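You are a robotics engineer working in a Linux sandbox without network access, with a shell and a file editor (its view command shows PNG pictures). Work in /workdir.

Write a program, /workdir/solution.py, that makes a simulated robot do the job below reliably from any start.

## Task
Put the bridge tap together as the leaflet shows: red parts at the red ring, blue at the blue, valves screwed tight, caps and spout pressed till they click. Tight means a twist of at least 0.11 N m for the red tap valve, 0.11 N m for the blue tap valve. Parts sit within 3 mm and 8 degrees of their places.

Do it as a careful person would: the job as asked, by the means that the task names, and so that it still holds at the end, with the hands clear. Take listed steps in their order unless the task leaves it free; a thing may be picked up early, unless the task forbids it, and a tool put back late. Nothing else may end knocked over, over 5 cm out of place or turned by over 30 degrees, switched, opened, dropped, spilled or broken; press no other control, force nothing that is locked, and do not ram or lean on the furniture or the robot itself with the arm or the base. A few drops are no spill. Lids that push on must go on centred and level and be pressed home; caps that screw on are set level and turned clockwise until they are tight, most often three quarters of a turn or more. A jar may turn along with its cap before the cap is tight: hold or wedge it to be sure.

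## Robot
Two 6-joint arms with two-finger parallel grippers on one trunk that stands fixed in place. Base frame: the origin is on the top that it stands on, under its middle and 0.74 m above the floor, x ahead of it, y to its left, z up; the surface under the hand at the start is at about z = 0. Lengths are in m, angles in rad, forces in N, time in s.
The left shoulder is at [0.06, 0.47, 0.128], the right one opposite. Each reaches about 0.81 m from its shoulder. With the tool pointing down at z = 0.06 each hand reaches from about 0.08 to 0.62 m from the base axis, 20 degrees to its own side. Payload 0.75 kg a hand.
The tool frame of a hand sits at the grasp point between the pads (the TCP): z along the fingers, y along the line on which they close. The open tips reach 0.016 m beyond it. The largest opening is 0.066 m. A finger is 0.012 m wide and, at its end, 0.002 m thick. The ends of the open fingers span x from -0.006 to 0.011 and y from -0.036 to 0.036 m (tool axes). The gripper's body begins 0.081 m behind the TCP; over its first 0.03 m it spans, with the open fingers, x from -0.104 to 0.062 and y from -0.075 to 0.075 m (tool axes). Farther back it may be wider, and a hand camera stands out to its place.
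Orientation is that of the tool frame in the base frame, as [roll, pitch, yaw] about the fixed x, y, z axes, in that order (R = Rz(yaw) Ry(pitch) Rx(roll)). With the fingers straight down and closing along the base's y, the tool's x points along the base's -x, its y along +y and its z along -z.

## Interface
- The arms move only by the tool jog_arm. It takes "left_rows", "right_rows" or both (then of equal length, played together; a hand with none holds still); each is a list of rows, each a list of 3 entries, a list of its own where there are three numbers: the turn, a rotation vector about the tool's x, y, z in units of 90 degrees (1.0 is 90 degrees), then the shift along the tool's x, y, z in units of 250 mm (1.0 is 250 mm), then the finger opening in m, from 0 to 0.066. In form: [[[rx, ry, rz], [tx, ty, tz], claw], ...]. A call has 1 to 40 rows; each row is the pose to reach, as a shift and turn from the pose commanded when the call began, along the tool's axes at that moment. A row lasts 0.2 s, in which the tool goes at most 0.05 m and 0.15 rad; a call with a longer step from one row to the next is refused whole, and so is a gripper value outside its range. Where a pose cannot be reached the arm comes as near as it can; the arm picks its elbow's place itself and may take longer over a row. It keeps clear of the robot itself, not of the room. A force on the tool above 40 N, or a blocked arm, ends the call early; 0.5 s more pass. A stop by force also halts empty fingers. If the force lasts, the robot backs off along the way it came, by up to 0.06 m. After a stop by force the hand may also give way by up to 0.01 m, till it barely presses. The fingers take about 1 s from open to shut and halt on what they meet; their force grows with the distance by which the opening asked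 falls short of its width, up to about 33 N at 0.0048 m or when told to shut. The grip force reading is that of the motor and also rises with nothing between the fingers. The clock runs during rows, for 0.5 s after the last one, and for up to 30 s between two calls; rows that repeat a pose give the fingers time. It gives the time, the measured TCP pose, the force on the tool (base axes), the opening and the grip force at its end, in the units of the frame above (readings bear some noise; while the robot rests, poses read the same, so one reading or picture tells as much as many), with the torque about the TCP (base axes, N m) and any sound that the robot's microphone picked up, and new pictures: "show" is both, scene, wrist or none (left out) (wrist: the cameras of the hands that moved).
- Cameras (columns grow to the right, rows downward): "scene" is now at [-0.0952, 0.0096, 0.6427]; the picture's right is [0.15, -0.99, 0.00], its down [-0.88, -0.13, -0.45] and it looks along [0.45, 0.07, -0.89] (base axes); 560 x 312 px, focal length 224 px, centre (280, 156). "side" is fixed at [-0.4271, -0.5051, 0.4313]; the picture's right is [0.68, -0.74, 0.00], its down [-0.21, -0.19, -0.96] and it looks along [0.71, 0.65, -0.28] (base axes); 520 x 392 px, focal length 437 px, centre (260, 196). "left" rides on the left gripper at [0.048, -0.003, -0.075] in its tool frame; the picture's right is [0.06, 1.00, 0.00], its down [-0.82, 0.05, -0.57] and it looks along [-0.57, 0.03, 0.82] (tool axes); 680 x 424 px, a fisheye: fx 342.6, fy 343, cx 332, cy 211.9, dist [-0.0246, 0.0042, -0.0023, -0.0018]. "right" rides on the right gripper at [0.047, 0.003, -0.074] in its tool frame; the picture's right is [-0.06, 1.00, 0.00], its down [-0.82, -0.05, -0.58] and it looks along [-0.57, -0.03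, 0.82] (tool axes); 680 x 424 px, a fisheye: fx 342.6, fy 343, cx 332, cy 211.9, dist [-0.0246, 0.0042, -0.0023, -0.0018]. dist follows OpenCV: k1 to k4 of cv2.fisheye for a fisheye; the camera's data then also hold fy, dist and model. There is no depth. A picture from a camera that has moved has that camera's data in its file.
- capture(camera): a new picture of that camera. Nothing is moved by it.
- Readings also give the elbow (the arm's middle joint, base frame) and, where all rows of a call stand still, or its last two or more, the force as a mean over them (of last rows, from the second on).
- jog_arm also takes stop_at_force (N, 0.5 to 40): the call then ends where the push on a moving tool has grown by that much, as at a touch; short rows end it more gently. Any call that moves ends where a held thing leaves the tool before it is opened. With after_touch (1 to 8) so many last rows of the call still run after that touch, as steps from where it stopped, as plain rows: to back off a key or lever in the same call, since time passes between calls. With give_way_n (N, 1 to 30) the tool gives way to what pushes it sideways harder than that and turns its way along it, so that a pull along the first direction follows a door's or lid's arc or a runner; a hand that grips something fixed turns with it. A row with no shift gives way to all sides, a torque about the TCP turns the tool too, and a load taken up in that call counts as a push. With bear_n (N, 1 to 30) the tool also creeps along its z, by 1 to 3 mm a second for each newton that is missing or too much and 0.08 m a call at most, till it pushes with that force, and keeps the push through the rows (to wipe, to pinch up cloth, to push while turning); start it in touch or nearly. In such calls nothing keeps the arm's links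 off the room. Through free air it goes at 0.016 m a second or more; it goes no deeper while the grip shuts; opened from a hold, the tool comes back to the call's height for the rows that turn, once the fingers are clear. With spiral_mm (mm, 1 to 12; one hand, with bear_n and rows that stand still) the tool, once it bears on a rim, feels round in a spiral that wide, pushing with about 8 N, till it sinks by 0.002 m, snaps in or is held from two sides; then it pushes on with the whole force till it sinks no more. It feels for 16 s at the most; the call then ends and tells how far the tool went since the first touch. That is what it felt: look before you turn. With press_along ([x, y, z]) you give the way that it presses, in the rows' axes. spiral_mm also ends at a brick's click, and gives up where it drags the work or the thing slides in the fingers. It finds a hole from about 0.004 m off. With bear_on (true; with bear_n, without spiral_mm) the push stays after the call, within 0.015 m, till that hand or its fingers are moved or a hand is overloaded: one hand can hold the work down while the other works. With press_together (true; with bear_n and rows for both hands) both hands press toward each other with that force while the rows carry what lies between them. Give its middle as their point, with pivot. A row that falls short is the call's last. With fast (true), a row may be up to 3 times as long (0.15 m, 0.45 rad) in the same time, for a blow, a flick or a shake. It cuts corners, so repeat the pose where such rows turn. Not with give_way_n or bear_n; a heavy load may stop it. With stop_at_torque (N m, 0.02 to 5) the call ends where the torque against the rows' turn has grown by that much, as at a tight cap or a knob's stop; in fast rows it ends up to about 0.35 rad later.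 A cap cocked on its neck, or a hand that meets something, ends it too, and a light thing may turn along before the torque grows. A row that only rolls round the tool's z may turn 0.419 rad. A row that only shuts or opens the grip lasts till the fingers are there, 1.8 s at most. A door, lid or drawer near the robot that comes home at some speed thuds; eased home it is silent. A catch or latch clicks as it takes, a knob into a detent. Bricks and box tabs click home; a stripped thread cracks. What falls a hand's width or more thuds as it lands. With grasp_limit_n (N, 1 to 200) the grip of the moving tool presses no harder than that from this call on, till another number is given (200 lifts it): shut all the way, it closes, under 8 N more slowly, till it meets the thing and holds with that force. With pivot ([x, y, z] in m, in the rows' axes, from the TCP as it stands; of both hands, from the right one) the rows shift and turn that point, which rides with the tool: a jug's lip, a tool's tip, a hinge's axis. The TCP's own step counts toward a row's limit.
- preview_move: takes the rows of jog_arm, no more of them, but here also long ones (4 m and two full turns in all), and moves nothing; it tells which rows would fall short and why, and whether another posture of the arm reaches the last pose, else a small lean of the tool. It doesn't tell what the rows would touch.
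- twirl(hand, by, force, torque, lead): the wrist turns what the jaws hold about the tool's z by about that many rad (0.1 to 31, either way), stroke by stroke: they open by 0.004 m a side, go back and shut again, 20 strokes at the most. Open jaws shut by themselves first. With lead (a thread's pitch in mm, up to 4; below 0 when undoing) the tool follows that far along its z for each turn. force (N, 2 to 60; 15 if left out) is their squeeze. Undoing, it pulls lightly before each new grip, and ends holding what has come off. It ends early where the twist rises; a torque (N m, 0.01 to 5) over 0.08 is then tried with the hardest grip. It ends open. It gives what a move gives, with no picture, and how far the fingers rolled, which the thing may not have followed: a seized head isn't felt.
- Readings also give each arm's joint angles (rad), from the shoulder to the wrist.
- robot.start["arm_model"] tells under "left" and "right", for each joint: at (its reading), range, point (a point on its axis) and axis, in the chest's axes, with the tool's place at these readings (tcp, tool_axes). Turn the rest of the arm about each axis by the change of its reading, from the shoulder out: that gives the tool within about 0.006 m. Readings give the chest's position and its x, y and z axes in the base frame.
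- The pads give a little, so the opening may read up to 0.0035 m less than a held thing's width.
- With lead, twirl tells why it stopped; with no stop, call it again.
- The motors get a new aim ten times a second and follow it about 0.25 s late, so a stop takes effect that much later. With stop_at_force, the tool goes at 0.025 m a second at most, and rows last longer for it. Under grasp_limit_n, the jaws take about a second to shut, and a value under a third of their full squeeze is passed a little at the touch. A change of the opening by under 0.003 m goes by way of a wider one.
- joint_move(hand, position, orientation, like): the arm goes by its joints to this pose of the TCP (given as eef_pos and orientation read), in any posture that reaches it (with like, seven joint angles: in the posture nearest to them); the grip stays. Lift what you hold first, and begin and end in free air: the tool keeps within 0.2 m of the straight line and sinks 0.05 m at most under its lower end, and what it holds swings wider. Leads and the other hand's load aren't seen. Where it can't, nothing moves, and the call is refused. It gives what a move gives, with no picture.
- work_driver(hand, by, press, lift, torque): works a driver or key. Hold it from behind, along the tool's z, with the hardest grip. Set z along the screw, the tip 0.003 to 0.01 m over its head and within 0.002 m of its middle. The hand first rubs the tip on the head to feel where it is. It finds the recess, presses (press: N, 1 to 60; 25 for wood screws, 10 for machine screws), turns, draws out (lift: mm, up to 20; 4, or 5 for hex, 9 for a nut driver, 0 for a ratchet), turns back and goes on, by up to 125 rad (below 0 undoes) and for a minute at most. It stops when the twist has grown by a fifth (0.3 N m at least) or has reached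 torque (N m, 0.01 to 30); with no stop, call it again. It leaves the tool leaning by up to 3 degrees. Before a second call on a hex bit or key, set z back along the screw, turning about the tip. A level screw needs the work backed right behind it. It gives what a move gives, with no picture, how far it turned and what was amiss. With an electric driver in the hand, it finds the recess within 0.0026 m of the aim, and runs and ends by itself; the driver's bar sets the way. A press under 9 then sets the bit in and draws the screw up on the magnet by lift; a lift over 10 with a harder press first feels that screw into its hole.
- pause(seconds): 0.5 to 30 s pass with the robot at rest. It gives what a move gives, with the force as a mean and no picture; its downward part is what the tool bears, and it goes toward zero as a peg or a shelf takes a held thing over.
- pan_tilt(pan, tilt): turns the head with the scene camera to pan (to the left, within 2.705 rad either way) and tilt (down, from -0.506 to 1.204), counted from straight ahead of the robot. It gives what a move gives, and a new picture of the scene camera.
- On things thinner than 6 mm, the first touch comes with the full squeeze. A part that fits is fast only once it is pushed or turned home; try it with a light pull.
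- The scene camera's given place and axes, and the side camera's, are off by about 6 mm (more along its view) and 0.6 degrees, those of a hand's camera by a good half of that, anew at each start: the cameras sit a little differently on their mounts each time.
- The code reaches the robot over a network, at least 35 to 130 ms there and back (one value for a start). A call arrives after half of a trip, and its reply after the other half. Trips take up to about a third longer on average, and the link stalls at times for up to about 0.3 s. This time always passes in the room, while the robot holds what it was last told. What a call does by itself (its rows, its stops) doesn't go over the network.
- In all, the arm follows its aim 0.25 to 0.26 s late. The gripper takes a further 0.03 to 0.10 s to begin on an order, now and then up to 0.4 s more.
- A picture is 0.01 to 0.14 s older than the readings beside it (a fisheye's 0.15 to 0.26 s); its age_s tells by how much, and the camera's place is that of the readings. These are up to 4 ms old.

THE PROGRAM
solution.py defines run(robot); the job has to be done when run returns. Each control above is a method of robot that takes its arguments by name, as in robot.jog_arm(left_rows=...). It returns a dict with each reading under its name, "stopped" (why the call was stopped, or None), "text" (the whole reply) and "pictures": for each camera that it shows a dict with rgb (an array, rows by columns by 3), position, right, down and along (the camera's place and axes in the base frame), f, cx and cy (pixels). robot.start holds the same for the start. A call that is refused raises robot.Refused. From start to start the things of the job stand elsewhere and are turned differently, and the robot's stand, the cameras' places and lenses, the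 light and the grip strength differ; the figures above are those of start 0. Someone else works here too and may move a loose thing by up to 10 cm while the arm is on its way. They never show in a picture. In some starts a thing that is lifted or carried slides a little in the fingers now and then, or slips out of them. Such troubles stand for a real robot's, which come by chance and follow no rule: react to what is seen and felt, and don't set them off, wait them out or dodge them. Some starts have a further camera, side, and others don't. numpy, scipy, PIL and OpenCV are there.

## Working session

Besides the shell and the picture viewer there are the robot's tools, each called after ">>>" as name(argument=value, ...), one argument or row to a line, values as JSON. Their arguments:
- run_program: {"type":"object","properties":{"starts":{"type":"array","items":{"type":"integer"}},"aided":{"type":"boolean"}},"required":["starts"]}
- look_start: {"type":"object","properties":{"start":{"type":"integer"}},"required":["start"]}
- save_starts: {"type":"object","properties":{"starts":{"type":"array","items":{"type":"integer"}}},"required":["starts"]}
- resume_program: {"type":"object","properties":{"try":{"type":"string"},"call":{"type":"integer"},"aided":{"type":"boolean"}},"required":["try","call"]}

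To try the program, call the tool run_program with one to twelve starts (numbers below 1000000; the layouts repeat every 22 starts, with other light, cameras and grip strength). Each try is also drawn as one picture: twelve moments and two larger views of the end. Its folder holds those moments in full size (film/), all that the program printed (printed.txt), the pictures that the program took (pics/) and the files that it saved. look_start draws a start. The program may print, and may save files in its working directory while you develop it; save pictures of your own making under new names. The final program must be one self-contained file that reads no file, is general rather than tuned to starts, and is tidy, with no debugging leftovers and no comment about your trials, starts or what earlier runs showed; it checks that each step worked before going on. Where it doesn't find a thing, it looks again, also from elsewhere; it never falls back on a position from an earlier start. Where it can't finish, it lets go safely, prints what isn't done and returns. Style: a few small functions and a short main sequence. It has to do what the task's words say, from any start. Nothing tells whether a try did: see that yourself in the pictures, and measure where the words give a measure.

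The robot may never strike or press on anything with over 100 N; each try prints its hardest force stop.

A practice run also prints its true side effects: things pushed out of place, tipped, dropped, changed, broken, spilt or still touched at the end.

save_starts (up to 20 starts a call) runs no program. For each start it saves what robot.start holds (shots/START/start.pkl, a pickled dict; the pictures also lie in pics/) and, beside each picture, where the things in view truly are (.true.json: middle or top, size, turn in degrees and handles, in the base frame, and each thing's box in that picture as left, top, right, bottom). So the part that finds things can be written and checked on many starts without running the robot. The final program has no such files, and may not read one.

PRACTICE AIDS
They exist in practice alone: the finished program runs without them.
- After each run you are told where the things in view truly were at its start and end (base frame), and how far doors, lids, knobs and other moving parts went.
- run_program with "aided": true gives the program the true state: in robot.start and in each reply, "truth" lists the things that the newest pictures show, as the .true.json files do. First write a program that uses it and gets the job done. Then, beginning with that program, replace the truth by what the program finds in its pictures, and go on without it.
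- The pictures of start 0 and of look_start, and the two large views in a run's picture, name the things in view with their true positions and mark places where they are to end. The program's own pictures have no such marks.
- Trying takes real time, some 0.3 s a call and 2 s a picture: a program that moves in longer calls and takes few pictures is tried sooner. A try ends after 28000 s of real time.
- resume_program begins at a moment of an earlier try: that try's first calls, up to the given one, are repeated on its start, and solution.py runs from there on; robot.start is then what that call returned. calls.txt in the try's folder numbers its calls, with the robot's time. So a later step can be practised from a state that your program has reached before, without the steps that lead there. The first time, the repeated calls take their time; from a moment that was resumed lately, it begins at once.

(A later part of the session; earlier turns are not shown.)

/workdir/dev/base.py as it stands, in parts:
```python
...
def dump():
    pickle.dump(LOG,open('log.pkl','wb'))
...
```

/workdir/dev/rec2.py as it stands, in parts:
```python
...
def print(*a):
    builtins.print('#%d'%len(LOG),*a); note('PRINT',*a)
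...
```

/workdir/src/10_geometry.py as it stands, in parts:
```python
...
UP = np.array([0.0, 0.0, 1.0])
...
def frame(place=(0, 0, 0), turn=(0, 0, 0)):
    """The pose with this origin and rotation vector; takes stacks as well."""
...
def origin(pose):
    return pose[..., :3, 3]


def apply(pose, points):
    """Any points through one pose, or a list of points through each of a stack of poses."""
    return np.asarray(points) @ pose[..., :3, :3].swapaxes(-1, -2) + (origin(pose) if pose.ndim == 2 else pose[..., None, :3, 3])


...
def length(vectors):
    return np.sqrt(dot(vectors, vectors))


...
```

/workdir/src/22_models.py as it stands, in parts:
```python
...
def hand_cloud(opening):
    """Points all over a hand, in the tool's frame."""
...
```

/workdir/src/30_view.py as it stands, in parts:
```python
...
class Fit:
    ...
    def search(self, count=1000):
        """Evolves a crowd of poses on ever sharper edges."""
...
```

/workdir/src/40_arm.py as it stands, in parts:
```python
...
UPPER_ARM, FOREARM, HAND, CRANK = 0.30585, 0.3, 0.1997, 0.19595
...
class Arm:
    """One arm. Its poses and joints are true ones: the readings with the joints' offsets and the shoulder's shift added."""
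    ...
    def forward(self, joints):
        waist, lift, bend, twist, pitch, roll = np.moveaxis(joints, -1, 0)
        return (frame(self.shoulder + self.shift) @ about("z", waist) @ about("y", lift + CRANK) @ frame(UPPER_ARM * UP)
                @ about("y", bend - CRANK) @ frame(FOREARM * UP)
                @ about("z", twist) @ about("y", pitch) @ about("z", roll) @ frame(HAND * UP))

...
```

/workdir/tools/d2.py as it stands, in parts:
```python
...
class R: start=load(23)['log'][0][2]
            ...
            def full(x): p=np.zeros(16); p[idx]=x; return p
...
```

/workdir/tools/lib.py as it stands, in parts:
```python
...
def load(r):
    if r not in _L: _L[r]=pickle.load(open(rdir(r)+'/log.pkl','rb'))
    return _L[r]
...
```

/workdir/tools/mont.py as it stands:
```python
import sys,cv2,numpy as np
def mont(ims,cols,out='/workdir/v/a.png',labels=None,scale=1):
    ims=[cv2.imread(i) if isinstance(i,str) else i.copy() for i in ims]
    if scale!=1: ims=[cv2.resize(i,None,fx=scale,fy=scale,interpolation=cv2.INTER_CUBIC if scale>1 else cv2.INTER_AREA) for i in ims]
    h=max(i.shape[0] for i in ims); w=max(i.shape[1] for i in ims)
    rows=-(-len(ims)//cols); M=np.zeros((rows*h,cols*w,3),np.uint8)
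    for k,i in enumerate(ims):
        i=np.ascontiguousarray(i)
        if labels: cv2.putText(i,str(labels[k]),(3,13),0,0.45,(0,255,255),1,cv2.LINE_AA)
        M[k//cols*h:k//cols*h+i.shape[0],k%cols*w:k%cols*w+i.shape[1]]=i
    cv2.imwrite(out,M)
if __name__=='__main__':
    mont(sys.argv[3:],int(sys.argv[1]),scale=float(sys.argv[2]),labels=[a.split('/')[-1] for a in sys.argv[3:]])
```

```bash
cd /workdir; cat src/60_* src/70_*
```

```text
# ---------------------------------------------------------------- looking the bench over

def get_ready(bench):
    """Lifts the hands out of the scene camera's view and measures their cameras' mounts."""
    for arm in bench.arms:
        arm.reset()
        arm.follow(arm.paced([arm.goal, arm.goal - 0.15 * np.eye(6)[1], PARKED]))
        arm.find_mount()


def ring_vote(fit):
    """By how many pixels the rings' colours agree with the fitted body's sides."""
    view, vote = fit.views[0], 0
    for (colour, post), other in zip(POSTS.items(), reversed(POSTS)):
        ring = (view.painted(RING, fit.pose @ post) > 0) & (view.free > 0)
        vote += view.tints[colour][ring].sum() - view.tints[other][ring].sum()
    return vote


def measure_body(bench):
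    """Both hands look at the body from several sides: that tells its place, its sides and the arms' errors."""
    vote = 0
    for arm in bench.arms:
        views, sightings = [], 0
        while sightings < 4:
            if len(views) == 8:
                raise Trouble("the tap's body is not found")
            views.append(bench.look_at(arm, apply(bench.body, 0.07 * UP), views[-3:], 0.11 if sightings else 0.16))
            spread = (6, 6, 6, 1.5, 1.5, 2) if sightings else (10, 10, 10, 3, 3, 3)
            fit = Fit(views[-1:], bench.tap, bench.body, spread, backed(arm.pose, HAND))
            if fit.quality > 0.33:
                bench.learn(arm, fit)
                sightings, vote = sightings + 1, vote + ring_vote(fit)
    if abs(vote) < 100:
        raise Trouble("the rings' colours can't be told")
    bench.state[-1] += np.pi * (vote < 0)


def has_moved(pose, known):
    change = difference(pose, known)
    return length(change[:2]) > 0.03 or abs(wrapped(change[5], np.pi)) > 4 * DEG


def measure_fixture(bench, shape, guess):
    middle = apply(guess, shape.tubes[0].grid.mean((0, 1)))
    return Fit(bench.look_twice(bench.nearest_arm(middle), middle, 0.2), shape, guess, (10, 10, 5, 0.7, 0.7, 2))


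def measure_spout(bench, spout):
    """Measures the spout's stand, and whether the spout is on it."""
    stand = measure_fixture(bench, SPOUT_ON_STAND, spout.pose)
    fit = Fit(stand.views, SPOUT, stand.pose, (1, 1, 1, 0.5, 0.5, 2))
    spout.pose, bench.fixtures[STAND] = fit.pose, stand.pose
    if fit.quality < 0.25:
        bench.parts.remove(spout)


def spots_left(bench, view):
    """Hides what is known in a view and gives the spots that remain."""
    for shape, pose in [(bench.tap, bench.body)] + [(part.kind.shape, part.pose) for part in bench.parts]:
        view.hide(view.painted(shape, pose), 7)
    return spots_in(view)


def inspect(bench, spots):
    """Looks closely at each spot, and at others that then show beside it, and notes the parts."""
    tried, spots = [], sorted(spots, key=lambda spot: spot.place[1])
    while spots and len(tried) < 40:
        spot = spots.pop(0)
        arm = bench.nearest_arm(spot.place)
        known = [other.place for other in tried if other.colour == spot.colour]
        known += [part.middle for part in bench.parts if part.colour == spot.colour]
        if (any(length(spot.place - place) < 0.02 for place in known) or spot.place[0] < -0.12 or abs(spot.place[1] - 0.03) > 0.63
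                or length(spot.place - arm.shoulder) > 0.72):
            continue
        tried.append(spot)
        views = bench.look_twice(arm, spot.place)
        for view in views:
            spots_left(bench, view)
        pair, place = same_spot(views, spot)
        if pair and length((place - spot.place)[:2]) > 0.04:
            spots.insert(0, Spot(spot.colour, place))
        elif part := pair and recognise(views, pair, place[2]):
            if all(length(part.middle - other.middle) > 0.015 for other in bench.parts):
                bench.parts.append(part)
                tried[-1] = Spot(spot.colour, part.middle)
            spots += [other for other in spots_left(bench, views[1]) if length(other.place - place) < 0.08]


def survey(bench):
    """Finds what is new or has moved: roughly by the scene camera, then closely by the hands' cameras."""
    bench.park()
    picture = bench.robot.pan_tilt(pan=0, tilt=1.0)["pictures"]["scene"]
    view = View(picture, camera_pose(picture))
    feet = view.places(view.grid[::3, ::3][bulky(view)[::3, ::3]], 0)
    bench.walls = (feet[abs(feet[:, 0] - 0.55) < 0.15, None] + lattice((0, 0, 0), (0, 0, 0.27), 0.012)).reshape(-1, 3)
    body, board, stand = (find_fixture(view, *what).pose for what in ((bench.tap, 0), (BOARD, 0), (SPOUT_ON_STAND, 0.014)))
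    first, spout = not bench.fixtures, Part(SPOUTS, "grey", stand)
    if first:
        bench.parts, bench.fixtures = [spout], {BOARD: board, STAND: stand}
    if has_moved(body, bench.body) or not bench.body_seen:
        bench.guess_body(body)
        measure_body(bench)
        bench.body_seen = True
    if first:
        measure_spout(bench, spout)
    if first or has_moved(board, bench.fixtures[BOARD]):
        bench.fixtures[BOARD] = measure_fixture(bench, BOARD, board).pose
    inspect(bench, spots_left(bench, view))


def look_around(bench):
    """Searches with the hands' cameras where the scene camera may not see."""
    spots = []
    for place in [origin(bench.body), *lattice((0.15, -0.25, 0), (0.45, 0.4, 0), 0.3)]:
        for view in bench.look_twice(bench.nearest_arm(place), place, 0.22):
            spots += [spot for spot in spots_left(bench, view) if length(spot.place - place) < 0.25]
    inspect(bench, spots)


def find(bench, kind, colour):
    """The loose parts of a kind and colour; if none is known, they are searched for."""
    for search in (None, survey, look_around):
        if search:
            search(bench)
        if parts := [part for part in bench.parts if part.kind is kind and part.colour in (colour, "grey")]:
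            return parts
    raise Trouble(f"no loose {kind.name} is in sight")


# ---------------------------------------------------------------- taking and moving parts

def rests(bench, kind):
    """Poses in which a part can be left for a new grip: on a free level spot, or for the spout loosely in its socket."""
    turns = products(about("z", circle(12)), about("y", DEG * np.array([90] if kind is SPOUTS else [0, 80, 90])))
    turns = raised(turns, -apply(turns, kind.shape.cloud)[..., 2].min(1))
    poses = products(frame(lattice((0.1, -0.35, 0.005), (0.45, 0.5, 0.005), 0.035)), turns)
    gaps = bench.obstacles(-1).query(apply(poses, kind.shape.cloud[::11]), distance_upper_bound=0.03)[0]
    free = np.random.default_rng(0).permutation(poses[np.isinf(gaps).all(1)])[:150]
    return np.r_[raised(bench.body @ SOCKET @ kind.seats[0], 0.008) @ about("z", circle(24)), free[:20]] if kind is SPOUTS else free


def plan(bench, part, place):
    """The cost, arm and grasp of the best way to bring a part to a place; and a pose to leave it in first, or None."""
    kind = part.kind

    def costs(poses, floor=0.0):
        return np.array([bench.costs(arm, kind, poses[:, None] @ kind.grasps, floor) for arm in bench.arms])

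    take = costs(part.pose[None], part.cloud[:, 2].min())
    put = costs(bench.body @ place @ kind.seats).min(1, keepdims=True) + (kind.tilts / (0.35 if kind is HEADS else 0.6)) ** 2
    total, stops = take + put, [None]
    if total.min() > 14:
        bench.parts.remove(part)
        stops += list(rests(bench, kind))
        between = costs(np.array(stops[1:]), 0.005)
        bench.parts.append(part)
        onward = (between + put).min((0, 2), keepdims=True).clip(0, 30) + 3 * lean(np.array(stops[1:]))[:, None]
        total = np.concatenate([total, 10 + take + between + onward / 2], 1)
    arm, stop, grasp = np.unravel_index(total.argmin(), total.shape)
    return total.min(), part, bench.arms[arm], kind.grasps[grasp], stops[stop]


def pick(bench, arm, part, grasp):
    """Takes a last look, grips the part and lifts it."""
    kind = part.kind
    arm.claw = kind.opening
    bench.travel(arm, backed(part.pose @ grasp, 0.05))
    fit = Fit([arm.look()], kind.shape, part.pose, (3, 3, 2, 0.5, 0.5, 2))
    bench.parts.remove(part)
    if fit.quality < 0.25:
        raise Trouble(f"the {kind.name} is no longer where it was")
    grip = fit.pose @ grasp
    arm.line(backed(grip, 0.025))
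    arm.correct()
    arm.line(grip, 0.012)
    if length(arm.lag) > 0.0025:
        arm.correct()
        arm.line(grip)
    width = arm.grip(0)
    if not -0.008 < width - kind.width < 0.004:
        raise Trouble(f"the fingers did not close well on the {kind.name}")
    arm.load = Part(kind, part.colour, inverse(arm.pose) @ fit.pose)
    arm.load.pose[1, 3] -= apply(arm.load.pose, origin(grasp))[1]
    arm.line(raised(grip, kind.lift), 0.007)
    arm.look_at_load((2, 0.7, 1.5, 1, 2.5, 2))


def let_go(arm):
    """Opens the fingers a little and draws the hand back."""
    arm.load = None
    arm.grip(min(arm.reading("grip_width") + 0.016, OPEN))
    arm.goal, arm.trim = arm.joints, np.zeros(3)
    arm.line(backed(arm.pose, 0.05), 0.012)


def lower(arm, goal, heights, force):
    """Goes down through heights over a goal till the load bears with some force or clicks. Gives the height reached."""
    for height in heights:
        arm.line(raised(goal, height), 0.003)
        if clicked(arm) or arm.lag[2] > 0.002 and arm.reading("force")[2] > force:
            break
    return (origin(arm.pose) - origin(goal))[2]


def clicked(arm):
    return "snap" in arm.reply["text"] or "click" in arm.reply["text"]


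def set_down(bench, arm, rest):
    """Leaves the load on the bench and notes how it has come to lie."""
    part, goal = dataclasses.replace(arm.load, pose=rest), rest @ inverse(arm.load.pose)
    bench.travel(arm, raised(goal, 0.03))
    lower(arm, goal, np.arange(0.008, -0.012, -0.003), 7)
    let_go(arm)
    inspect(bench, [Spot(part.colour, part.middle)])


# ---------------------------------------------------------------- putting parts on

def sight(bench, arm, seats):
    """Brings the load over the best of some seats on the body, and gives that seat's pose as the hand's camera sees it."""
    kind = arm.load.kind
    goals = bench.body @ seats @ inverse(arm.load.pose)
    costs = bench.costs(arm, kind, goals) + 0.3 * length(difference(goals, arm.pose))
    if costs.min() > 24:
        raise Trouble(f"the {kind.name} can't be put on as it is held")
    seat, goal = seats[costs.argmin()], goals[costs.argmin()]
    top = seat @ frame((kind.lift - 0.016) * UP)
    shifts = np.outer(np.arange(-0.04, 0.12, 0.008), unit(np.cross(UP, goal[:3, 1])))
    poses = products(frame(shifts), raised(goal, kind.lift + np.array([0, 0.02, 0.04])))
    costs = arm.effort(poses) + cramp(bench.obstacles(), poses, arm.cloud, 0) + length(origin(poses) - origin(goal)) / 0.04
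    bench.travel(arm, poses[np.argmin(costs + abs(origin(inverse(poses) @ bench.body @ top)[:, 0] - 0.034) / 0.008)])
    view = arm.look_at_load((1, 0.5, 1, 0.7, 1.5, 1))
    whole = Fit([view], bench.tap, bench.body, (2.5, 2.5, 1.5, 0.5, 0.5, 1), bench.body @ top)
    if whole.quality < 0.22:
        bench.body_seen = False
        raise Trouble("the tap's body is no longer where it was")
    near = Shape([tube for tube in bench.tap.tubes if length(origin(tube.poses[-1]) - origin(top)) < 0.036])
    return Fit([view], near, whole.pose, (1, 1, 0.7, 0.3, 0.3, 0.3), whole.pose @ top).pose @ seat


def thread_on(bench, arm, seats, press=True):
    """Lowers the load onto its seat. Where it meets a rim it is lifted and tried where the way in is then most likely."""
    kind = arm.load.kind
    offsets = np.random.default_rng(0).normal(size=(600, 3)) * (0.002, 0.002, 0)
    covered, chances = np.exp(-(length(offsets - offsets[:, None]) / 0.0016) ** 4), np.ones(len(offsets))
    for attempt in range(18):
        if attempt % 3 == 0:
            seated = sight(bench, arm, seats) @ inverse(arm.load.pose)
            arm.line(raised(seated, max((origin(arm.pose) - origin(seated))[2], kind.lift) - 0.002))
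        goal = frame(offsets[np.argmax(covered @ chances)] * (attempt > 0)) @ seated
        arm.line(raised(goal, kind.entry + 0.008), 0.006)
        arm.correct(0.6)
        height = lower(arm, goal, kind.entry + np.arange(0.003, -0.013, -0.003), 8)
        chances *= 1 - 0.8 * np.exp(-(length(offsets - (origin(arm.pose) - origin(seated)) * (1, 1, 0)) / 0.0016) ** 4)
        if height < kind.entry - 0.005 and not clicked(arm):
            end, force = (0, 7) if not press else (-0.025, 22) if kind.clicks else (-0.006, 10)
            height = lower(arm, goal, np.r_[np.arange(height - arm.lag[2] - 0.004, end, -0.004), end], force)
        if clicked(arm) or height < 0.008 and not (kind.clicks and press):
            return
        arm.line(raised(goal, kind.entry + 0.014), 0.008)
    raise Trouble(f"the {kind.name} does not go on")


def screw_tight(bench, place):
    """Turns a valve by its hexagon, a third of a turn at a time, till it takes well over the twist that is asked."""
    hexagon = place @ frame(0.027 * UP)
    starts = pointing(origin(bench.body @ hexagon), circle(24))
    strokes = starts[:, None] @ about("z", np.linspace(0, STROKE, 9))
    costs = np.array([bench.costs(arm, VALVES, strokes).max(1) for arm in bench.arms])
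    if not np.isfinite(costs.min()):
        raise Trouble("no hand reaches the valve from above")
    arm = bench.arms[costs.min(1).argmin()]
    start = starts[costs.min(0).argmin()]
    arm.claw = VALVES.opening
    bench.travel(arm, raised(start, 0.05))
    seen = Fit([arm.look()], bench.tap, bench.body, (2.5, 2.5, 1.5, 0.5, 0.5, 1), bench.body @ place)
    start = frame(origin(seen.pose @ hexagon) - origin(start)) @ start
    arm.line(raised(start, 0.02))
    arm.correct()
    arm.line(start, 0.01)
    for _ in range(18):
        if abs(arm.grip(0) - 0.022) > 0.005:
            raise Trouble("the fingers did not close on the valve's hexagon")
        if not turn(arm, STROKE, 0.13, 0.15) and not turn(arm, 0.4, 0.03, 0.3):
            return let_go(arm)
        arm.grip(VALVES.opening)
        arm.follow(arm.paced([arm.goal, arm.solve(start)]))
    raise Trouble("the valve does not get tight")


def turn(arm, angle, pace, torque):
    """Turns the hand clockwise. Tells whether it went all the way without meeting that torque."""
    arm.follow(arm.goal + np.outer(np.linspace(0, angle, int(angle / pace) + 1)[1:], np.eye(6)[5]), stop_at_torque=torque)
    return "torque" not in (arm.reply["stopped"] or "")


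def confirm(bench, arm, part, seats):
    """Checks from two sides that a part is on one of its seats, and adds it to the tap."""
    shape = part.kind.shape
    views = bench.look_twice(arm, apply(bench.body @ seats[0], shape.middle), 0.09 + shape.size / 2)
    for view in views:
        seen = Fit([view], bench.tap, bench.body, (3, 3, 2, 0.7, 0.7, 1), bench.body @ seats[0])
        if seen.quality > 0.33:
            bench.learn(arm, seen)
        view.pose = inverse(seen.pose) @ view.pose
    fit = Fit(views, shape, seats[0], (1, 1, 3, 2, 2, 6))
    miss = difference(fit.pose, seats[0])
    if fit.quality < 0.15:
        raise Trouble(f"the {part.kind.name} is not seen on the tap")
    bench.tap = Shape(bench.tap.tubes + [tube.moved(seats[0] @ about("z", miss[5])) for tube in shape.tubes], BODY.boxes)


def install(bench, kind, colour, place):
    """Brings one part to its place on the body, by way of new grips where one won't do."""
    for _ in range(5):
        cost, part, arm, grasp, rest = min((plan(bench, part, place) for part in find(bench, kind, colour)), key=lambda way: way[0])
        if cost > 60:
            raise Trouble(f"no hand can take the {kind.name} as it lies")
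        pick(bench, arm, part, grasp)
        if rest is None:
            break
        if origin(rest)[2] < 0.05:
            set_down(bench, arm, rest)
        else:
            thread_on(bench, arm, inverse(bench.body) @ rest[None], press=False)
            let_go(arm)
            bench.parts.append(Part(kind, "grey", raised(rest, -0.006)))
    else:
        raise Trouble(f"the {kind.name} can't be got into a good grip")
    seats = place @ kind.seats
    thread_on(bench, arm, seats)
    part.pose = arm.pose @ arm.load.pose
    let_go(arm)
    bench.parts.append(part)
    if kind is VALVES:
        screw_tight(bench, place)
        seats = raised(seats, -0.006)
    confirm(bench, max(bench.arms, key=lambda arm: length(arm.goal - PARKED)), part, seats)
    bench.parts.remove(part)


def recover(bench):
    """Puts down what is held and frees the hands."""
    for arm in bench.arms:
        if arm.load:
            poses = np.array([pose for pose in rests(bench, arm.load.kind) if origin(pose)[2] < 0.05])
            costs = bench.costs(arm, arm.load.kind, poses @ inverse(arm.load.pose), 0.005) + 3 * lean(poses)
            set_down(bench, arm, poses[costs.argmin()])
        elif arm.claw < OPEN and not np.allclose(arm.goal, PARKED):
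            let_go(arm)


def persist(bench, step, *details):
    """Does a step; after trouble it frees the hands, looks the bench over and tries again. Tells whether it worked."""
    for attempt in range(5):
        try:
            if attempt:
                recover(bench)
                bench.parts = []
            step(bench, *details)
            return True
        except (Trouble, bench.robot.Refused) as trouble:
            print(f"Trouble: {trouble}.")
    return False


STROKE = 2 * np.pi / 3
STEPS = [(kind, colour, post) for kind in KINDS[:4] for colour, post in POSTS.items()] + [(SPOUTS, "middle", SOCKET)]


def run(robot):
    bench = Bench(robot)
    get_ready(bench)
    left = list(itertools.dropwhile(lambda step: persist(bench, install, *step), STEPS))
    persist(bench, recover)
    persist(bench, Bench.park)
    print("Not done: " + ", ".join(f"{colour} {kind.name}" for kind, colour, _ in left) if left else "The tap is together.")
```

View /workdir/start0/pics/000_scene.png

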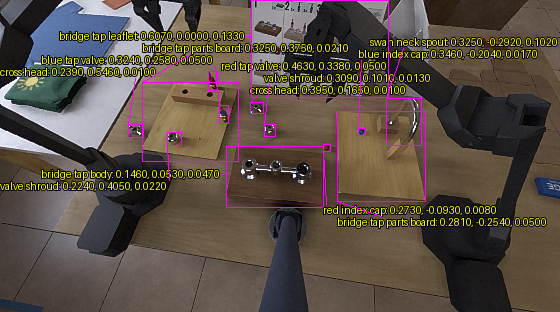

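```bash
cd /workdir; ls runs | tail -30; ls tools dev; cat tools/lib.py; cat dev/x21.py; cat tools/r1.py; cat tools/pics.py
```

```text
017_start0
017_start20
018_start14
018_start20
019_start26
019_start37
020_start23
020_start25
020_start28
020_start31
020_start33
020_start38
020_start39
020_start41
020_start42
020_start43
021_start49
021_start57
022_start44
022_start46
022_start47
022_start48
022_start49
022_start50
022_start51
022_start53
022_start57
022_start59
022_start60
022_start63
dev:
aid.py
base.py
e1.py
e10.py
e2.py
e3.py
e4.py
e5.py
e6.py
e7.py
e8.py
e9.py
mech.py
rec.py
rec2.py
x21.py

tools:
a1.py
a10.py
a2.py
a3.py
a4.py
a5.py
a6.py
a7.py
a8.py
a9.py
ak.py
b1.py
b2.py
b3.py
build.sh
c1.py
c2.py
c3.py
c4.py
c5.py
c6.py
cam.py
d1.py
d2.py
d3.py
ed.py
f1.py
f2.py
f3.py
f4.py
f5.py
f6.py
f7.py
f8.py
fit.py
fits.py
g1.py
j.py
kin.py
lay.py
lib.py
mont.py
o.sh
p1.py
peck.py
pics.py
r1.py
r2.py
r3.py
r4.py
s1.py
s2.py
s3.py
truth.py
import glob,pickle,sys,os,json
sys.path.insert(0,'/workdir/tools')
exec(compile(''.join(open(f).read() for f in sorted(glob.glob('/workdir/src/*.py'))),'/workdir/solution.py','exec'))
from mont import mont
np.set_printoptions(precision=2,suppress=True,linewidth=190)
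def rdir(r): return sorted(glob.glob(f'/workdir/runs/{r}*' if '_' in str(r) else f'/workdir/runs/*_start{r}'))[-1] if not str(r).startswith(('runs','/')) else r
_L={}
def load(r):
    if r not in _L: _L[r]=pickle.load(open(rdir(r)+'/log.pkl','rb'))
    return _L[r]
def img(r,i): return cv2.imread(sorted(glob.glob(f'{rdir(r)}/pics/*_'+dict(L='left',R='right',S='scene')[i[0]]+'.png'),key=lambda f:int(f.split('/')[-1].split('_')[0]))[int(i[1:])])
def getview(r,i):
    lens,pose=load(r)['views'][i]; return View({**lens,'rgb':img(r,i)[...,::-1]},pose)
def overlay(im,pix,size=300,pad=15,col=(0,255,0),dots=True):
    if size is None: k=1; lo=np.zeros(2); out=im.copy()
    else:
        p=np.clip(pix,0,im.shape[1::-1]); c=(p.min(0)+p.max(0))/2; h=(p.max(0)-p.min(0)).max()/2+pad; k=size/(2*h); lo=c-h
        out=cv2.warpAffine(im,np.array([[k,0,-lo[0]*k],[0,k,-lo[1]*k]]),(size,size),flags=cv2.INTER_CUBIC)
    if dots:
        for u in (pix-lo)*k: cv2.circle(out,tuple(np.round(u).astype(int)),1,col,-1)
    return out
def pstr(p): return '%s r%s'%((origin(p)*1e3).round(1),np.degrees(Rotation.from_matrix(p[:3,:3]).as_rotvec()).round(1))
def dstr(d): return '%s %s'%((d[:3]*1e3).round(1),np.degrees(d[3:]).round(1))
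def bgr(v): return np.ascontiguousarray(v.lens['rgb'][...,::-1])
def rays(v,pix):
    u=(np.asarray(pix,float)-v.centre)/v.focus; r=length(u); a=np.arctan(r)
    if 'dist' in v.lens:
        for _ in range(8): a=r/v.widening(a)
    return np.concatenate([unit(u)*np.sin(a)[...,None],np.cos(a)[...,None]],-1)@v.pose[:3,:3].T
def flat(v,c,xr,zr,k=10,up=UP,gamma=.7,grid=True):
    c=np.array(c,float); side=unit(np.cross(c-origin(v.pose),up))
    X,Z=np.meshgrid(np.arange(xr[0]*k,xr[1]*k)/k,np.arange(zr[1]*k,zr[0]*k,-1)/k)
    im=sample(bgr(v),v.pixels(c+MM*(X[...,None]*side+Z[...,None]*up)),cv2.INTER_CUBIC); im=(255*(im/255.)**gamma).astype(np.uint8); g=im.copy()
    if not grid: return im
    for x in range(-300,300,5): cv2.line(g,(int((x-xr[0])*k),0),(int((x-xr[0])*k),9999),(0,255,0) if x%10==0 else (200,200,200),1)
    for z in range(-300,300,5):
        cv2.line(g,(0,int((zr[1]-z)*k)),(9999,int((zr[1]-z)*k)),(0,255,0) if z%10==0 else (200,200,200),1)
    im=cv2.addWeighted(im,.75,g,.25,0)
    for z in range(-300,300,10): cv2.putText(im,str(z),(0,int((zr[1]-z)*k)),0,.4,(0,255,255),1)
    return im


def probe(bench, n):
    rng=np.random.default_rng(int(abs(bench.arms[0].robot.start['left_eef_pos'][0])*1e4)); R=[]; KEEP['prev']=R
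    bench.park()
    while len(R)<n:
        arm=bench.arms[rng.integers(2)]; mast=rng.random()<.3
        a=rng.uniform(-1.9,1.9); r=rng.uniform(.07,.2) if mast else rng.uniform(.09,.26)
        p=np.array([r*np.cos(a),r*np.sin(a),rng.uniform(.012,.15 if mast else .06)])+(0 if mast else arm.shoulder*(1,1,0))
        pose=pointing(p,rng.uniform(0,6.3),rng.uniform(-.3,1.))[0]
        j=arm.solve(pose)
        if not(((j>LOWEST)&(j<HIGHEST+.2*np.eye(6)[2])).all()): continue
        j1=arm.solve(raised(pose,.15)) if not mast else arm.solve(frame(unit(p*(1,1,0))*.15)@raised(pose,.05))
        if not(((j1>LOWEST)&(j1<HIGHEST+.2*np.eye(6)[2])).all()): continue
        path=np.r_[np.linspace(arm.goal,j1,11)[1:],np.linspace(j1,j,31)[1:]]
        aims=frame(-arm.shift)@arm.forward(path); claw=float(rng.uniform(.02,.066))
        rows=[[(s[3:]/(np.pi/2)).tolist(),(s[:3]/.25).tolist(),claw] for s in difference(aims,arm.aim)]
        try: t=bench.robot.r.preview_move(**{arm.name+'_rows':rows})['text']
        except bench.robot.Refused as e: t='REFUSED '+str(e)
        R.append((arm.name,path,claw,t))
def main(robot):
    bench=Bench(robot); get_ready(bench); survey(bench); KEEP['parts']=[(p.kind.name,p.colour,p.pose) for p in bench.parts]; KEEP['walls']=bench.walls[bench.walls[:,2]==0]
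    print([p.colour[0]+p.kind.name for p in bench.parts]); probe(bench,60)
MAXCALLS=200
from lib import *
TN={'valve':'tap valve','shroud':'shroud','cross head':'cross head','cap':'index cap','spout':'spout'}
def things(r):
    T={}
    for _,_,o in load(r)['log']:
        for t in o.get('truth') or []:
            if any(n in t['name'] for n in TN.values()) and not any(k[0]==t['name'] and length(np.subtract(k[1],t['centre']))<.005 for k in T): T[(t['name'],tuple(t['centre']))]=t
    return list(T.values())
if __name__=='__main__':
  for d in sorted(glob.glob(f'/workdir/runs/{sys.argv[1]}_*')):
    T=things(d); out=[]
    for n,c,p in load(d)['keep']['parts']:
        K=[k for k in KINDS if k.name==n][0]; m=apply(p,K.shape.middle); t=min([t for t in things(d) if TN[n] in t['name']],key=lambda t:length(m-t['centre']))
        e=(m-t['centre'])*1e3; out.append('%s %.0f/%+.0f'%(n[-4:],length(e[:2]),e[2])+(' lean%.0f/%d'%(lean(p)/DEG,t['tilt']) if max(lean(p)/DEG,t['tilt'])>3 else ''))
        T=[x for x in T if x['centre']!=t['centre']]
    print(d[-3:],'; '.join(out),'MISSING',[(t['name'],t['centre']) for t in T])
from lib import *
r=sys.argv[1]; sc=float(sys.argv[2]); ids=sys.argv[3:]
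mont([img(r,i) for i in ids],min(len(ids),int(1540/(680*sc))),labels=ids,scale=sc)
```

```bash
cd /workdir/tools; cat > k1.py <<'E'
from lib import *
import re,collections
D=[]
for d in sorted(glob.glob('/workdir/runs/022_*')):
    L=load(d)
    class R: start=L['log'][0][2]
    for name,path,claw,t in L['keep']['prev']:
        D.append((name,path,claw,t))
print(len(D)); print(collections.Counter(re.sub(r'[-\d.]+','N',re.sub(r'row [\d, ]+','row',t))[:260] for _,_,_,t in D).most_common(8))
print([t for _,_,_,t in D if 'short' in t][:3])
pickle.dump(D,open('/tmp/prev.pkl','wb'))
E
python3 k1.py
```

```text
720
[('every row is in reach', 391), ("right hand would fall short: row(row: the arm would meet the robot's body; short by N m and N rad; no clear posture reaches the last pose from here)", 81), ("left hand would fall short: row(row: the arm would meet the robot's body; short by N m and N rad; no clear posture reaches the last pose from here)", 78), ("left hand would fall short: row(row: the arm would meet the robot's body; short by N m and N rad; no clear posture reaches the last pose from here; it does with the tool turned by [N, N, N] rad about the base axes)", 51), ("right hand would fall short: row(row: the arm would meet the robot's body; short by N m and N rad; no clear posture reaches the last pose from here; it does with the tool turned by [N, N, N] rad about the base axes)", 45), ('right hand would fall short: row(row: joint N at its end (N is at the shoulder); short by N m and N rad; another posture of the arm reaches the last pose)', 25), ('left hand would fall short: row(row: joint N at its end (N is at the shoulder); short by N m and N rad; another posture of the arm reaches the last pose)', 21), ('left hand would fall short: row(row: joint N at its end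 (N is at the shoulder); short by N m and N rad; no clear posture reaches the last pose from here)', 9)]
["right hand would fall short: row 30, 31, 32, 33, 34, 35, 36, 37, 38, 39, 40 (row 30: the arm would meet the robot's body; short by 0.005 m and 0.0 rad; no clear posture reaches the last pose from here)", "right hand would fall short: row 30, 31, 32, 33, 34, 35, 36, 37, 38, 39, 40 (row 30: the arm would meet the robot's body; short by 0.005 m and 0.0 rad; no clear posture reaches the last pose from here)", 'left hand would fall short: row 8, 9, 10, 11, 12, 13, 14, 15, 16, 17, 18, 19, 20, 21, 22, 23, 24, 25, 26, 27, 28, 29, 30, 31, 32, 33, 34, 35, 36, 37, 38, 39, 40 (row 8: joint 6 at its end (1 is at the shoulder); short by 0.011 m and 1.257 rad; another posture of the arm reaches the last pose)']
```

```bash
cd /workdir/tools; cat > k2.py <<'E'
from lib import *
import re
import matplotlib; matplotlib.use('Agg'); import matplotlib.pyplot as plt
D=pickle.load(open('/tmp/prev.pkl','rb'))
class R: start=load('022_start44')['log'][0][2]
A={n:Arm(R,n,np.zeros(9)) for n in('left','right')}
ok=[];bad=[]
for name,path,claw,t in D:
    m=re.search(r'\(row (\d+): the arm would meet',t)
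    if m and int(m[1])>11: k=int(m[1])-1; bad.append((name,path[k],claw)); ok+= [(name,j,claw) for j in path[10:k-3:3]]
    elif 'every' in t: ok+=[(name,j,claw) for j in path[12::3]]
pickle.dump((ok,bad),open('/tmp/prev2.pkl','wb'))
print(len(ok),len(bad))
def pts(s):
    a=A[s[0]]; P=apply(a.forward(s[1]),hand_cloud(s[2])); return P*(1,1 if s[0]=='left' else -1,1)
P=np.concatenate([pts(s) for s in ok])
fig,ax=plt.subplots(2,5,figsize=(16,7))
for i,(z0,z1) in enumerate([(0,.04),(.04,.08),(.08,.13),(.13,.2),(.2,.4)]):
    Q=P[(P[:,2]>z0)&(P[:,2]<z1)]
    for r,c in enumerate([(0.06,.47),(0,0)]):
        q=Q[length(Q[:,:2]-c)<.25]; ax[r,i].plot(q[:,0],q[:,1],',k'); ax[r,i].set_xlim(c[0]-.1,c[0]+.22); ax[r,i].set_ylim(c[1]-.2,c[1]+.2); ax[r,i].set_aspect(1); ax[r,i].set_title(str((z0,z1))); ax[r,i].grid()
plt.tight_layout(); plt.savefig('../v/a.png',dpi=90)
E
python3 k2.py
```

```text
Traceback (most recent call last):
  File "/workdir/tools/k2.py", line 3, in <module>
    import matplotlib; matplotlib.use('Agg'); import matplotlib.pyplot as plt
    ^^^^^^^^^^^^^^^^^
ModuleNotFoundError: No module named 'matplotlib'
```

```bash
cd /workdir/tools; python3 - <<'E'
s=open('k2.py').read()
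s=s.replace("import matplotlib; matplotlib.use('Agg'); import matplotlib.pyplot as plt\n","")
s=s[:s.index('fig,ax')]+'''
ims=[]
for r,c in enumerate([(0.06,.47),(0,0)]):
  for i,(z0,z1) in enumerate([(0,.04),(.04,.08),(.08,.13),(.13,.2),(.2,.4)]):
    Q=P[(P[:,2]>z0)&(P[:,2]<z1)]; im=np.full((400,300,3),255,np.uint8)
    im[::50]=200; im[:,::50]=200; im[200]=im[:,100]=(0,0,255)
    u=np.round((Q[:,:2]-c)*1e3+(100,200)).astype(int); u=u[((u>=0)&(u<(300,400))).all(1)]; im[u[:,1],u[:,0]]=0
    cv2.putText(im,str((z0,z1)),(5,15),0,.5,(255,0,0)); ims.append(im)
mont(ims,5)
'''
open('k2.py','w').write(s)
E
python3 k2.py; cat mont.py
```

```text
5479 254
import sys,cv2,numpy as np
def mont(ims,cols,out='/workdir/v/a.png',labels=None,scale=1):
    ims=[cv2.imread(i) if isinstance(i,str) else i.copy() for i in ims]
    if scale!=1: ims=[cv2.resize(i,None,fx=scale,fy=scale,interpolation=cv2.INTER_CUBIC if scale>1 else cv2.INTER_AREA) for i in ims]
    h=max(i.shape[0] for i in ims); w=max(i.shape[1] for i in ims)
    rows=-(-len(ims)//cols); M=np.zeros((rows*h,cols*w,3),np.uint8)
    for k,i in enumerate(ims):
        i=np.ascontiguousarray(i)
        if labels: cv2.putText(i,str(labels[k]),(3,13),0,0.45,(0,255,255),1,cv2.LINE_AA)
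        M[k//cols*h:k//cols*h+i.shape[0],k%cols*w:k%cols*w+i.shape[1]]=i
    cv2.imwrite(out,M)
if __name__=='__main__':
    mont(sys.argv[3:],int(sys.argv[1]),scale=float(sys.argv[2]),labels=[a.split('/')[-1] for a in sys.argv[3:]])
```

View /workdir/v/a.png

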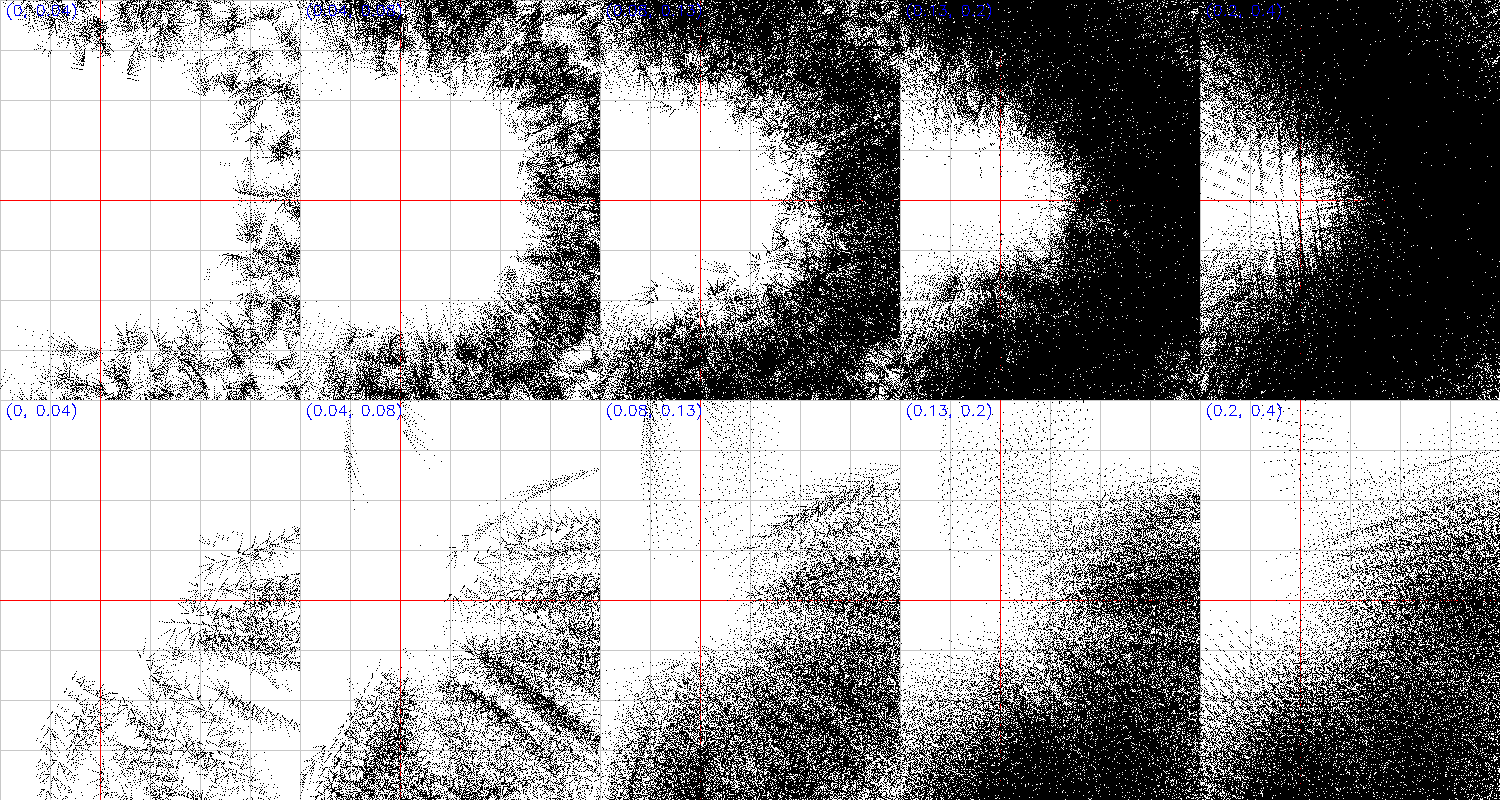

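```bash
cd /workdir/tools; cat > k3.py <<'E'
from lib import *
ok,bad=pickle.load(open('/tmp/prev2.pkl','rb'))
class R: start=load('022_start44')['log'][0][2]
A={n:Arm(R,n,np.zeros(9)) for n in('left','right')}
rows=[]
for n,j,c in bad:
    a=A[n]; T=a.forward(j); P=apply(T,hand_cloud(c)); tcp=origin(T)
    if length(tcp[:2])<.3 and length(tcp[:2]-a.shoulder[:2])>.25: continue
    w=tcp-HAND*T[:3,2]-a.shoulder
    rows.append([j[0]*(1 if n=='left' else -1),*j[1:],length((tcp-a.shoulder)[:2])*1e3,tcp[2]*1e3,length(w[:2])*1e3,w[2]*1e3,c*1e3])
rows=np.array(rows); rows=rows[np.argsort(rows[:,7])]
print(len(rows)); print(rows[::3])
E
python3 k3.py
```

```text
226
[[ -1.34  -0.31   2.73  -0.42   0.71  -1.45 181.34  13.44 162.89  77.81  52.52]
 [ -1.17  -0.2    2.7    0.76   0.88  -2.27 196.17  24.89 178.98  65.77  20.61]
 [  0.66   0.15   2.53   0.7    1.28  -2.79 178.54  30.2  236.27  18.45  31.5 ]
 [  0.06  -0.33   2.64  -0.23   0.93  -0.98 168.87  34.08 181.86 101.64  57.11]
 [ -2.56  -0.02   2.75   1.22   1.03  -2.68 226.56  35.72 172.74  25.16  56.24]
 [  0.98  -0.43   2.7    0.24   0.79   1.96 180.82  37.02 158.09 104.96  58.54]
 [ -1.5   -0.21   2.83  -1.19   0.91   2.47 213.2   38.8  144.62  46.05  37.79]
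 [ -0.99  -0.7    2.92   0.12   0.42  -0.19 188.68  40.46  91.91  87.02  54.21]
 [ -0.31  -0.54   2.76   0.33   0.79   1.97 173.36  43.72 135.6  107.57  26.63]
 [ -0.26  -0.43   2.65  -0.05   0.94  -1.26 166.28  45.16 168.47 116.66  33.26]
 [  1.12  -0.75   2.93  -0.25   0.44   0.39 187.8   46.77  85.14  89.45  62.11]
 [  1.02  -0.5    2.68   0.02   0.95  -0.61 157.89  49.78 154.33 121.44  41.75]
 [ -1.94  -0.06   2.46  -0.3    1.34   2.81 147.3   50.46 243.22  80.91  43.48]
 [ -0.74  -0.36   2.64  -0.49   1.02   2.11 177.91  51.26 178.06 105.38  34.38]
 [ -1.31  -0.59   2.75  -0.33   0.83  -1.99 172.9   52.45 132.69 115.44  42.87]
 [  0.44  -0.71   2.91  -0.76   0.66   1.38 187.99  53.49  92.3   89.83  28.33]
 [  1.44  -0.51   2.66   0.01   0.98  -0.76 158.35  55.   156.54 126.68  41.5 ]
 [  0.27  -0.71   2.93   0.84   0.51  -1.28 202.2   55.92  89.29  85.25  64.47]
 [  0.13  -0.25   2.53  -0.23   1.25   2.72 146.31  56.53 211.55 109.83  59.28]
 [ -1.12  -0.96   2.89  -0.15   0.89   0.39 136.42  57.22  69.71 116.74  47.56]
 [ -0.67  -0.32   2.67   0.63   1.17  -2.36 168.23  60.72 175.81  93.35  62.78]
 [ -0.48  -0.59   2.68   0.08   1.     2.17 154.15  62.51 144.   133.54  33.35]
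 [ -0.01  -0.45   2.6    0.14   1.14  -2.49 148.58  63.75 174.77 131.8   32.89]
 [  0.23  -0.44   2.65   0.49   1.06  -2.04 174.45  64.64 168.2  118.19  43.36]
 [  0.94  -0.29   2.56   0.44   1.23  -2.46 163.61  65.72 201.94 111.1   28.75]
 [ -0.17  -0.52   2.88   1.     1.03  -2.21 187.09  66.3  113.82  76.17  56.69]
 [ -0.05  -0.13   2.71   0.94   1.27  -2.61 193.62  69.56 181.    50.96  26.48]
 [ -0.17  -0.53   2.61  -0.09   1.1    2.18 152.47  69.96 161.6  140.78  36.59]
 [  1.23  -0.41   2.6   -0.42   1.17   2.25 162.31  70.36 178.56 123.99  25.26]
 [ -1.66  -0.54   2.62  -0.06   1.11  -0.84 152.01  71.21 159.88 142.45  59.87]
 [  1.93  -0.41   2.57  -0.33   1.2    2.34 156.51  71.97 184.14 130.34  49.88]
 [ -0.18  -0.15   2.75   1.02   1.26  -2.62 199.28  73.71 169.42  48.81  33.72]
 [  0.62  -0.76   2.73  -0.18   1.07  -2.13 138.51  74.94 112.75 142.81  23.43]
 [  0.14  -0.28   2.51  -0.36   1.31   2.54 158.31  75.62 210.98 122.16  30.25]
 [  0.4   -0.94   2.92  -0.72   1.14   1.69 150.7   76.46  67.83 106.17  53.11]
 [ -0.38  -0.52   2.58   0.15   1.15   1.03 157.31  79.09 168.12 148.36  46.19]
 [ -0.35  -0.64   2.7   -0.47   1.16   1.87 151.68  82.24 132.96 135.36  55.25]
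 [ -1.15  -0.63   2.64   0.2    1.15  -1.71 145.53  82.79 143.09 151.3   31.19]
 [  0.68  -0.85   2.74  -0.23   1.15  -1.99 128.97  83.23  99.44 149.12  27.59]
 [ -2.06  -0.83   2.84  -0.68   1.19   1.82 151.11  84.3   90.5  117.83  31.74]
 [  1.39  -0.63   2.61   0.12   1.2    1.13 140.3   87.07 147.22 157.32  21.42]
 [ -2.02  -0.6    2.6   -0.22   1.17   1.75 153.8   88.2  151.31 155.69  40.27]
 [ -0.77  -0.7    2.67   0.33   1.19   1.48 143.68  90.07 128.68 152.72  38.51]
 [ -1.76  -0.85   2.73  -0.35   1.17   1.34 137.58  91.18  99.65 151.17  31.41]
 [  0.74  -0.52   2.54   0.2    1.3   -2.4  145.77  94.65 174.05 159.94  41.64]
 [ -0.11  -0.89   2.7    0.15   1.22  -0.92 122.12  95.42  96.   163.75  39.63]
 [ -0.79  -0.73   2.63  -0.     1.32  -0.05 112.81  95.81 127.66 166.96  35.79]
 [ -0.28  -0.67   2.63   0.28   1.28  -1.95 133.79  95.94 137.71 159.83  22.53]
 [ -1.    -0.61   2.58   0.22   1.26  -2.04 144.02  96.47 154.42 163.22  46.68]
 [ -1.17  -0.86   2.68  -0.15   1.27  -1.92 116.05  96.72 101.56 166.13  37.89]
 [  0.17  -0.73   2.63  -0.23   1.26  -1.42 132.57  97.55 128.31 164.59  38.67]
 [  0.12  -0.81   2.65  -0.03   1.3    1.64 112.79  97.69 112.99 169.29  46.14]
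 [  0.97  -0.72   2.64   0.27   1.34  -2.07 119.33  97.92 129.05 161.36  47.52]
 [  0.43  -0.72   2.61   0.06   1.24   1.6  132.78  98.09 131.75 169.47  49.55]
 [  0.33  -0.91   2.7   -0.17   1.28   1.14 112.51  98.5   91.87 166.92  26.8 ]
 [ -0.14  -0.71   2.61   0.09   1.32   0.77 118.69  98.75 133.19 169.1   25.15]
 [ -1.35  -0.45   2.56  -0.34   1.47   2.58 121.6   99.04 181.27 142.3   25.92]
 [ -1.25  -0.92   2.71  -0.24   1.31   1.41 110.48  99.52  90.24 165.44  54.58]
 [ -0.55  -0.98   2.71   0.1    1.27  -0.59 110.64  99.66  80.01 168.29  60.53]
 [ -0.47  -0.39   2.59   0.4    1.55  -2.67 110.82  99.86 184.18 123.36  50.49]
 [ -1.13  -0.65   2.58   0.12   1.33   0.74 125.87 100.07 146.06 169.05  64.33]
 [  0.52  -0.64   2.59   0.1    1.44   0.34 101.61 100.33 147.7  165.25  54.86]
 [  1.28  -0.75   2.62  -0.11   1.34  -0.97 113.98 100.87 124.94 170.97  51.36]
 [ -0.66  -0.87   2.67  -0.11   1.29   1.14 113.89 101.06 102.26 171.47  25.47]
 [  1.73  -0.27   2.61  -0.61   1.53   2.61 142.13 101.48 192.32  97.04  24.22]
 [  1.19  -0.47   2.51  -0.2    1.45   2.69 123.9  102.29 183.98 158.32  20.5 ]
 [ -0.02  -0.79   2.7    0.47   1.31  -1.83 135.81 102.5  112.36 153.45  48.4 ]
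 [ -1.59  -0.77   2.67  -0.37   1.41   2.08 113.24 103.15 117.69 158.92  34.92]
 [  1.34  -0.6    2.55  -0.14   1.4   -0.51 119.74 103.44 158.76 168.8   52.74]
 [  1.44  -1.1    2.74  -0.01   1.28   0.06 104.8  103.71  58.29 169.91  39.8 ]
 [  0.6   -0.79   2.67   0.37   1.39  -1.99 116.65 104.41 114.74 161.73  47.63]
 [ -1.05  -0.83   2.67   0.32   1.38  -1.87 113.84 105.9  108.54 167.3   26.22]
 [  1.54  -0.7    2.59   0.17   1.38  -2.25 118.23 106.47 136.83 173.96  54.9 ]
 [  0.43  -0.84   2.8    0.77   1.43  -2.   153.21 116.71  93.41 130.24  22.93]
 [  2.33  -0.79   2.74  -0.8    1.63   2.15 150.29 145.34 107.38 141.97  26.17]
 [ -0.37  -0.96   2.59   0.58   1.87  -2.08 106.66 175.35  87.45 203.33  31.89]]
```

```bash
cd /workdir/tools; cat > k4.py <<'E'
from lib import *
from scipy.optimize import least_squares
ok,bad=pickle.load(open('/tmp/prev2.pkl','rb'))
class R: start=load('022_start44')['log'][0][2]
A={n:Arm(R,n,np.zeros(9)) for n in('left','right')}
def prep(S):
    T=np.array([frame(-A[n].shoulder*(1,1,0))@A[n].forward(j) for n,j,c in S]); return T[length(origin(T)[:,:2])<.26]
O,B=prep(ok),prep(bad); print(len(O),len(B))
def clear(p,T):
    p=p.reshape(-1,4)  # hand x,z, base z, radius
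    P=apply(T,np.c_[p[:,0],0*p[:,0],p[:,1]])
    return (length(P-np.outer(p[:,2],UP))-p[:,3]).min(1)
rng=np.random.default_rng(0)
for K in (1,2,3,4):
    best=None
    for _ in range(25):
        p=np.c_[rng.normal(0,.04,K),rng.uniform(-.2,0,K),rng.uniform(0,.15,K),rng.uniform(.1,.16,K)].ravel()
        r=least_squares(lambda p:np.r_[clear(p,B),np.minimum(clear(p,O),0)],p,loss='soft_l1',f_scale=.003)
        if best is None or r.cost<best.cost: best=r
    print(K,(best.x*1e3).reshape(-1,4).round(),np.percentile(clear(best.x,B)*1e3,[0,5,25,50,75,95,99,100]),np.percentile(clear(best.x,O)*1e3,[0,.1,1]))
E
export OMP_NUM_THREADS=1; python3 k4.py
```

```text
4233 226
1 [[ -5. -52.   6. 189.]] [-29.58 -18.56  -4.74   1.56   7.78  15.01  25.23  41.29] [-27.53 -13.41   2.73]
2 [[ -5. -51.   2. 191.]
 [ -1. -36. 179.  95.]] [-29.06 -17.83  -4.31   1.62   8.1   14.57  20.14  26.92] [-27.84 -13.18   0.82]
3 [[ -4. -33.  -8. 186.]
 [ -1. -37. 178.  95.]
 [-10. -89.  33. 179.]] [-24.28 -16.89  -5.07   1.4    6.88  14.25  20.58  28.29] [-27.08 -10.51   1.29]
4 [[ -7. -77.   5. 192.]
 [ 10.  38.  47.  85.]
 [ -1. -40. 177.  95.]
 [ -4. -34.  -8. 187.]] [-24.45 -16.29  -4.93   1.57   6.85  14.26  18.8   32.6 ] [-27.17 -10.67   1.09]
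```

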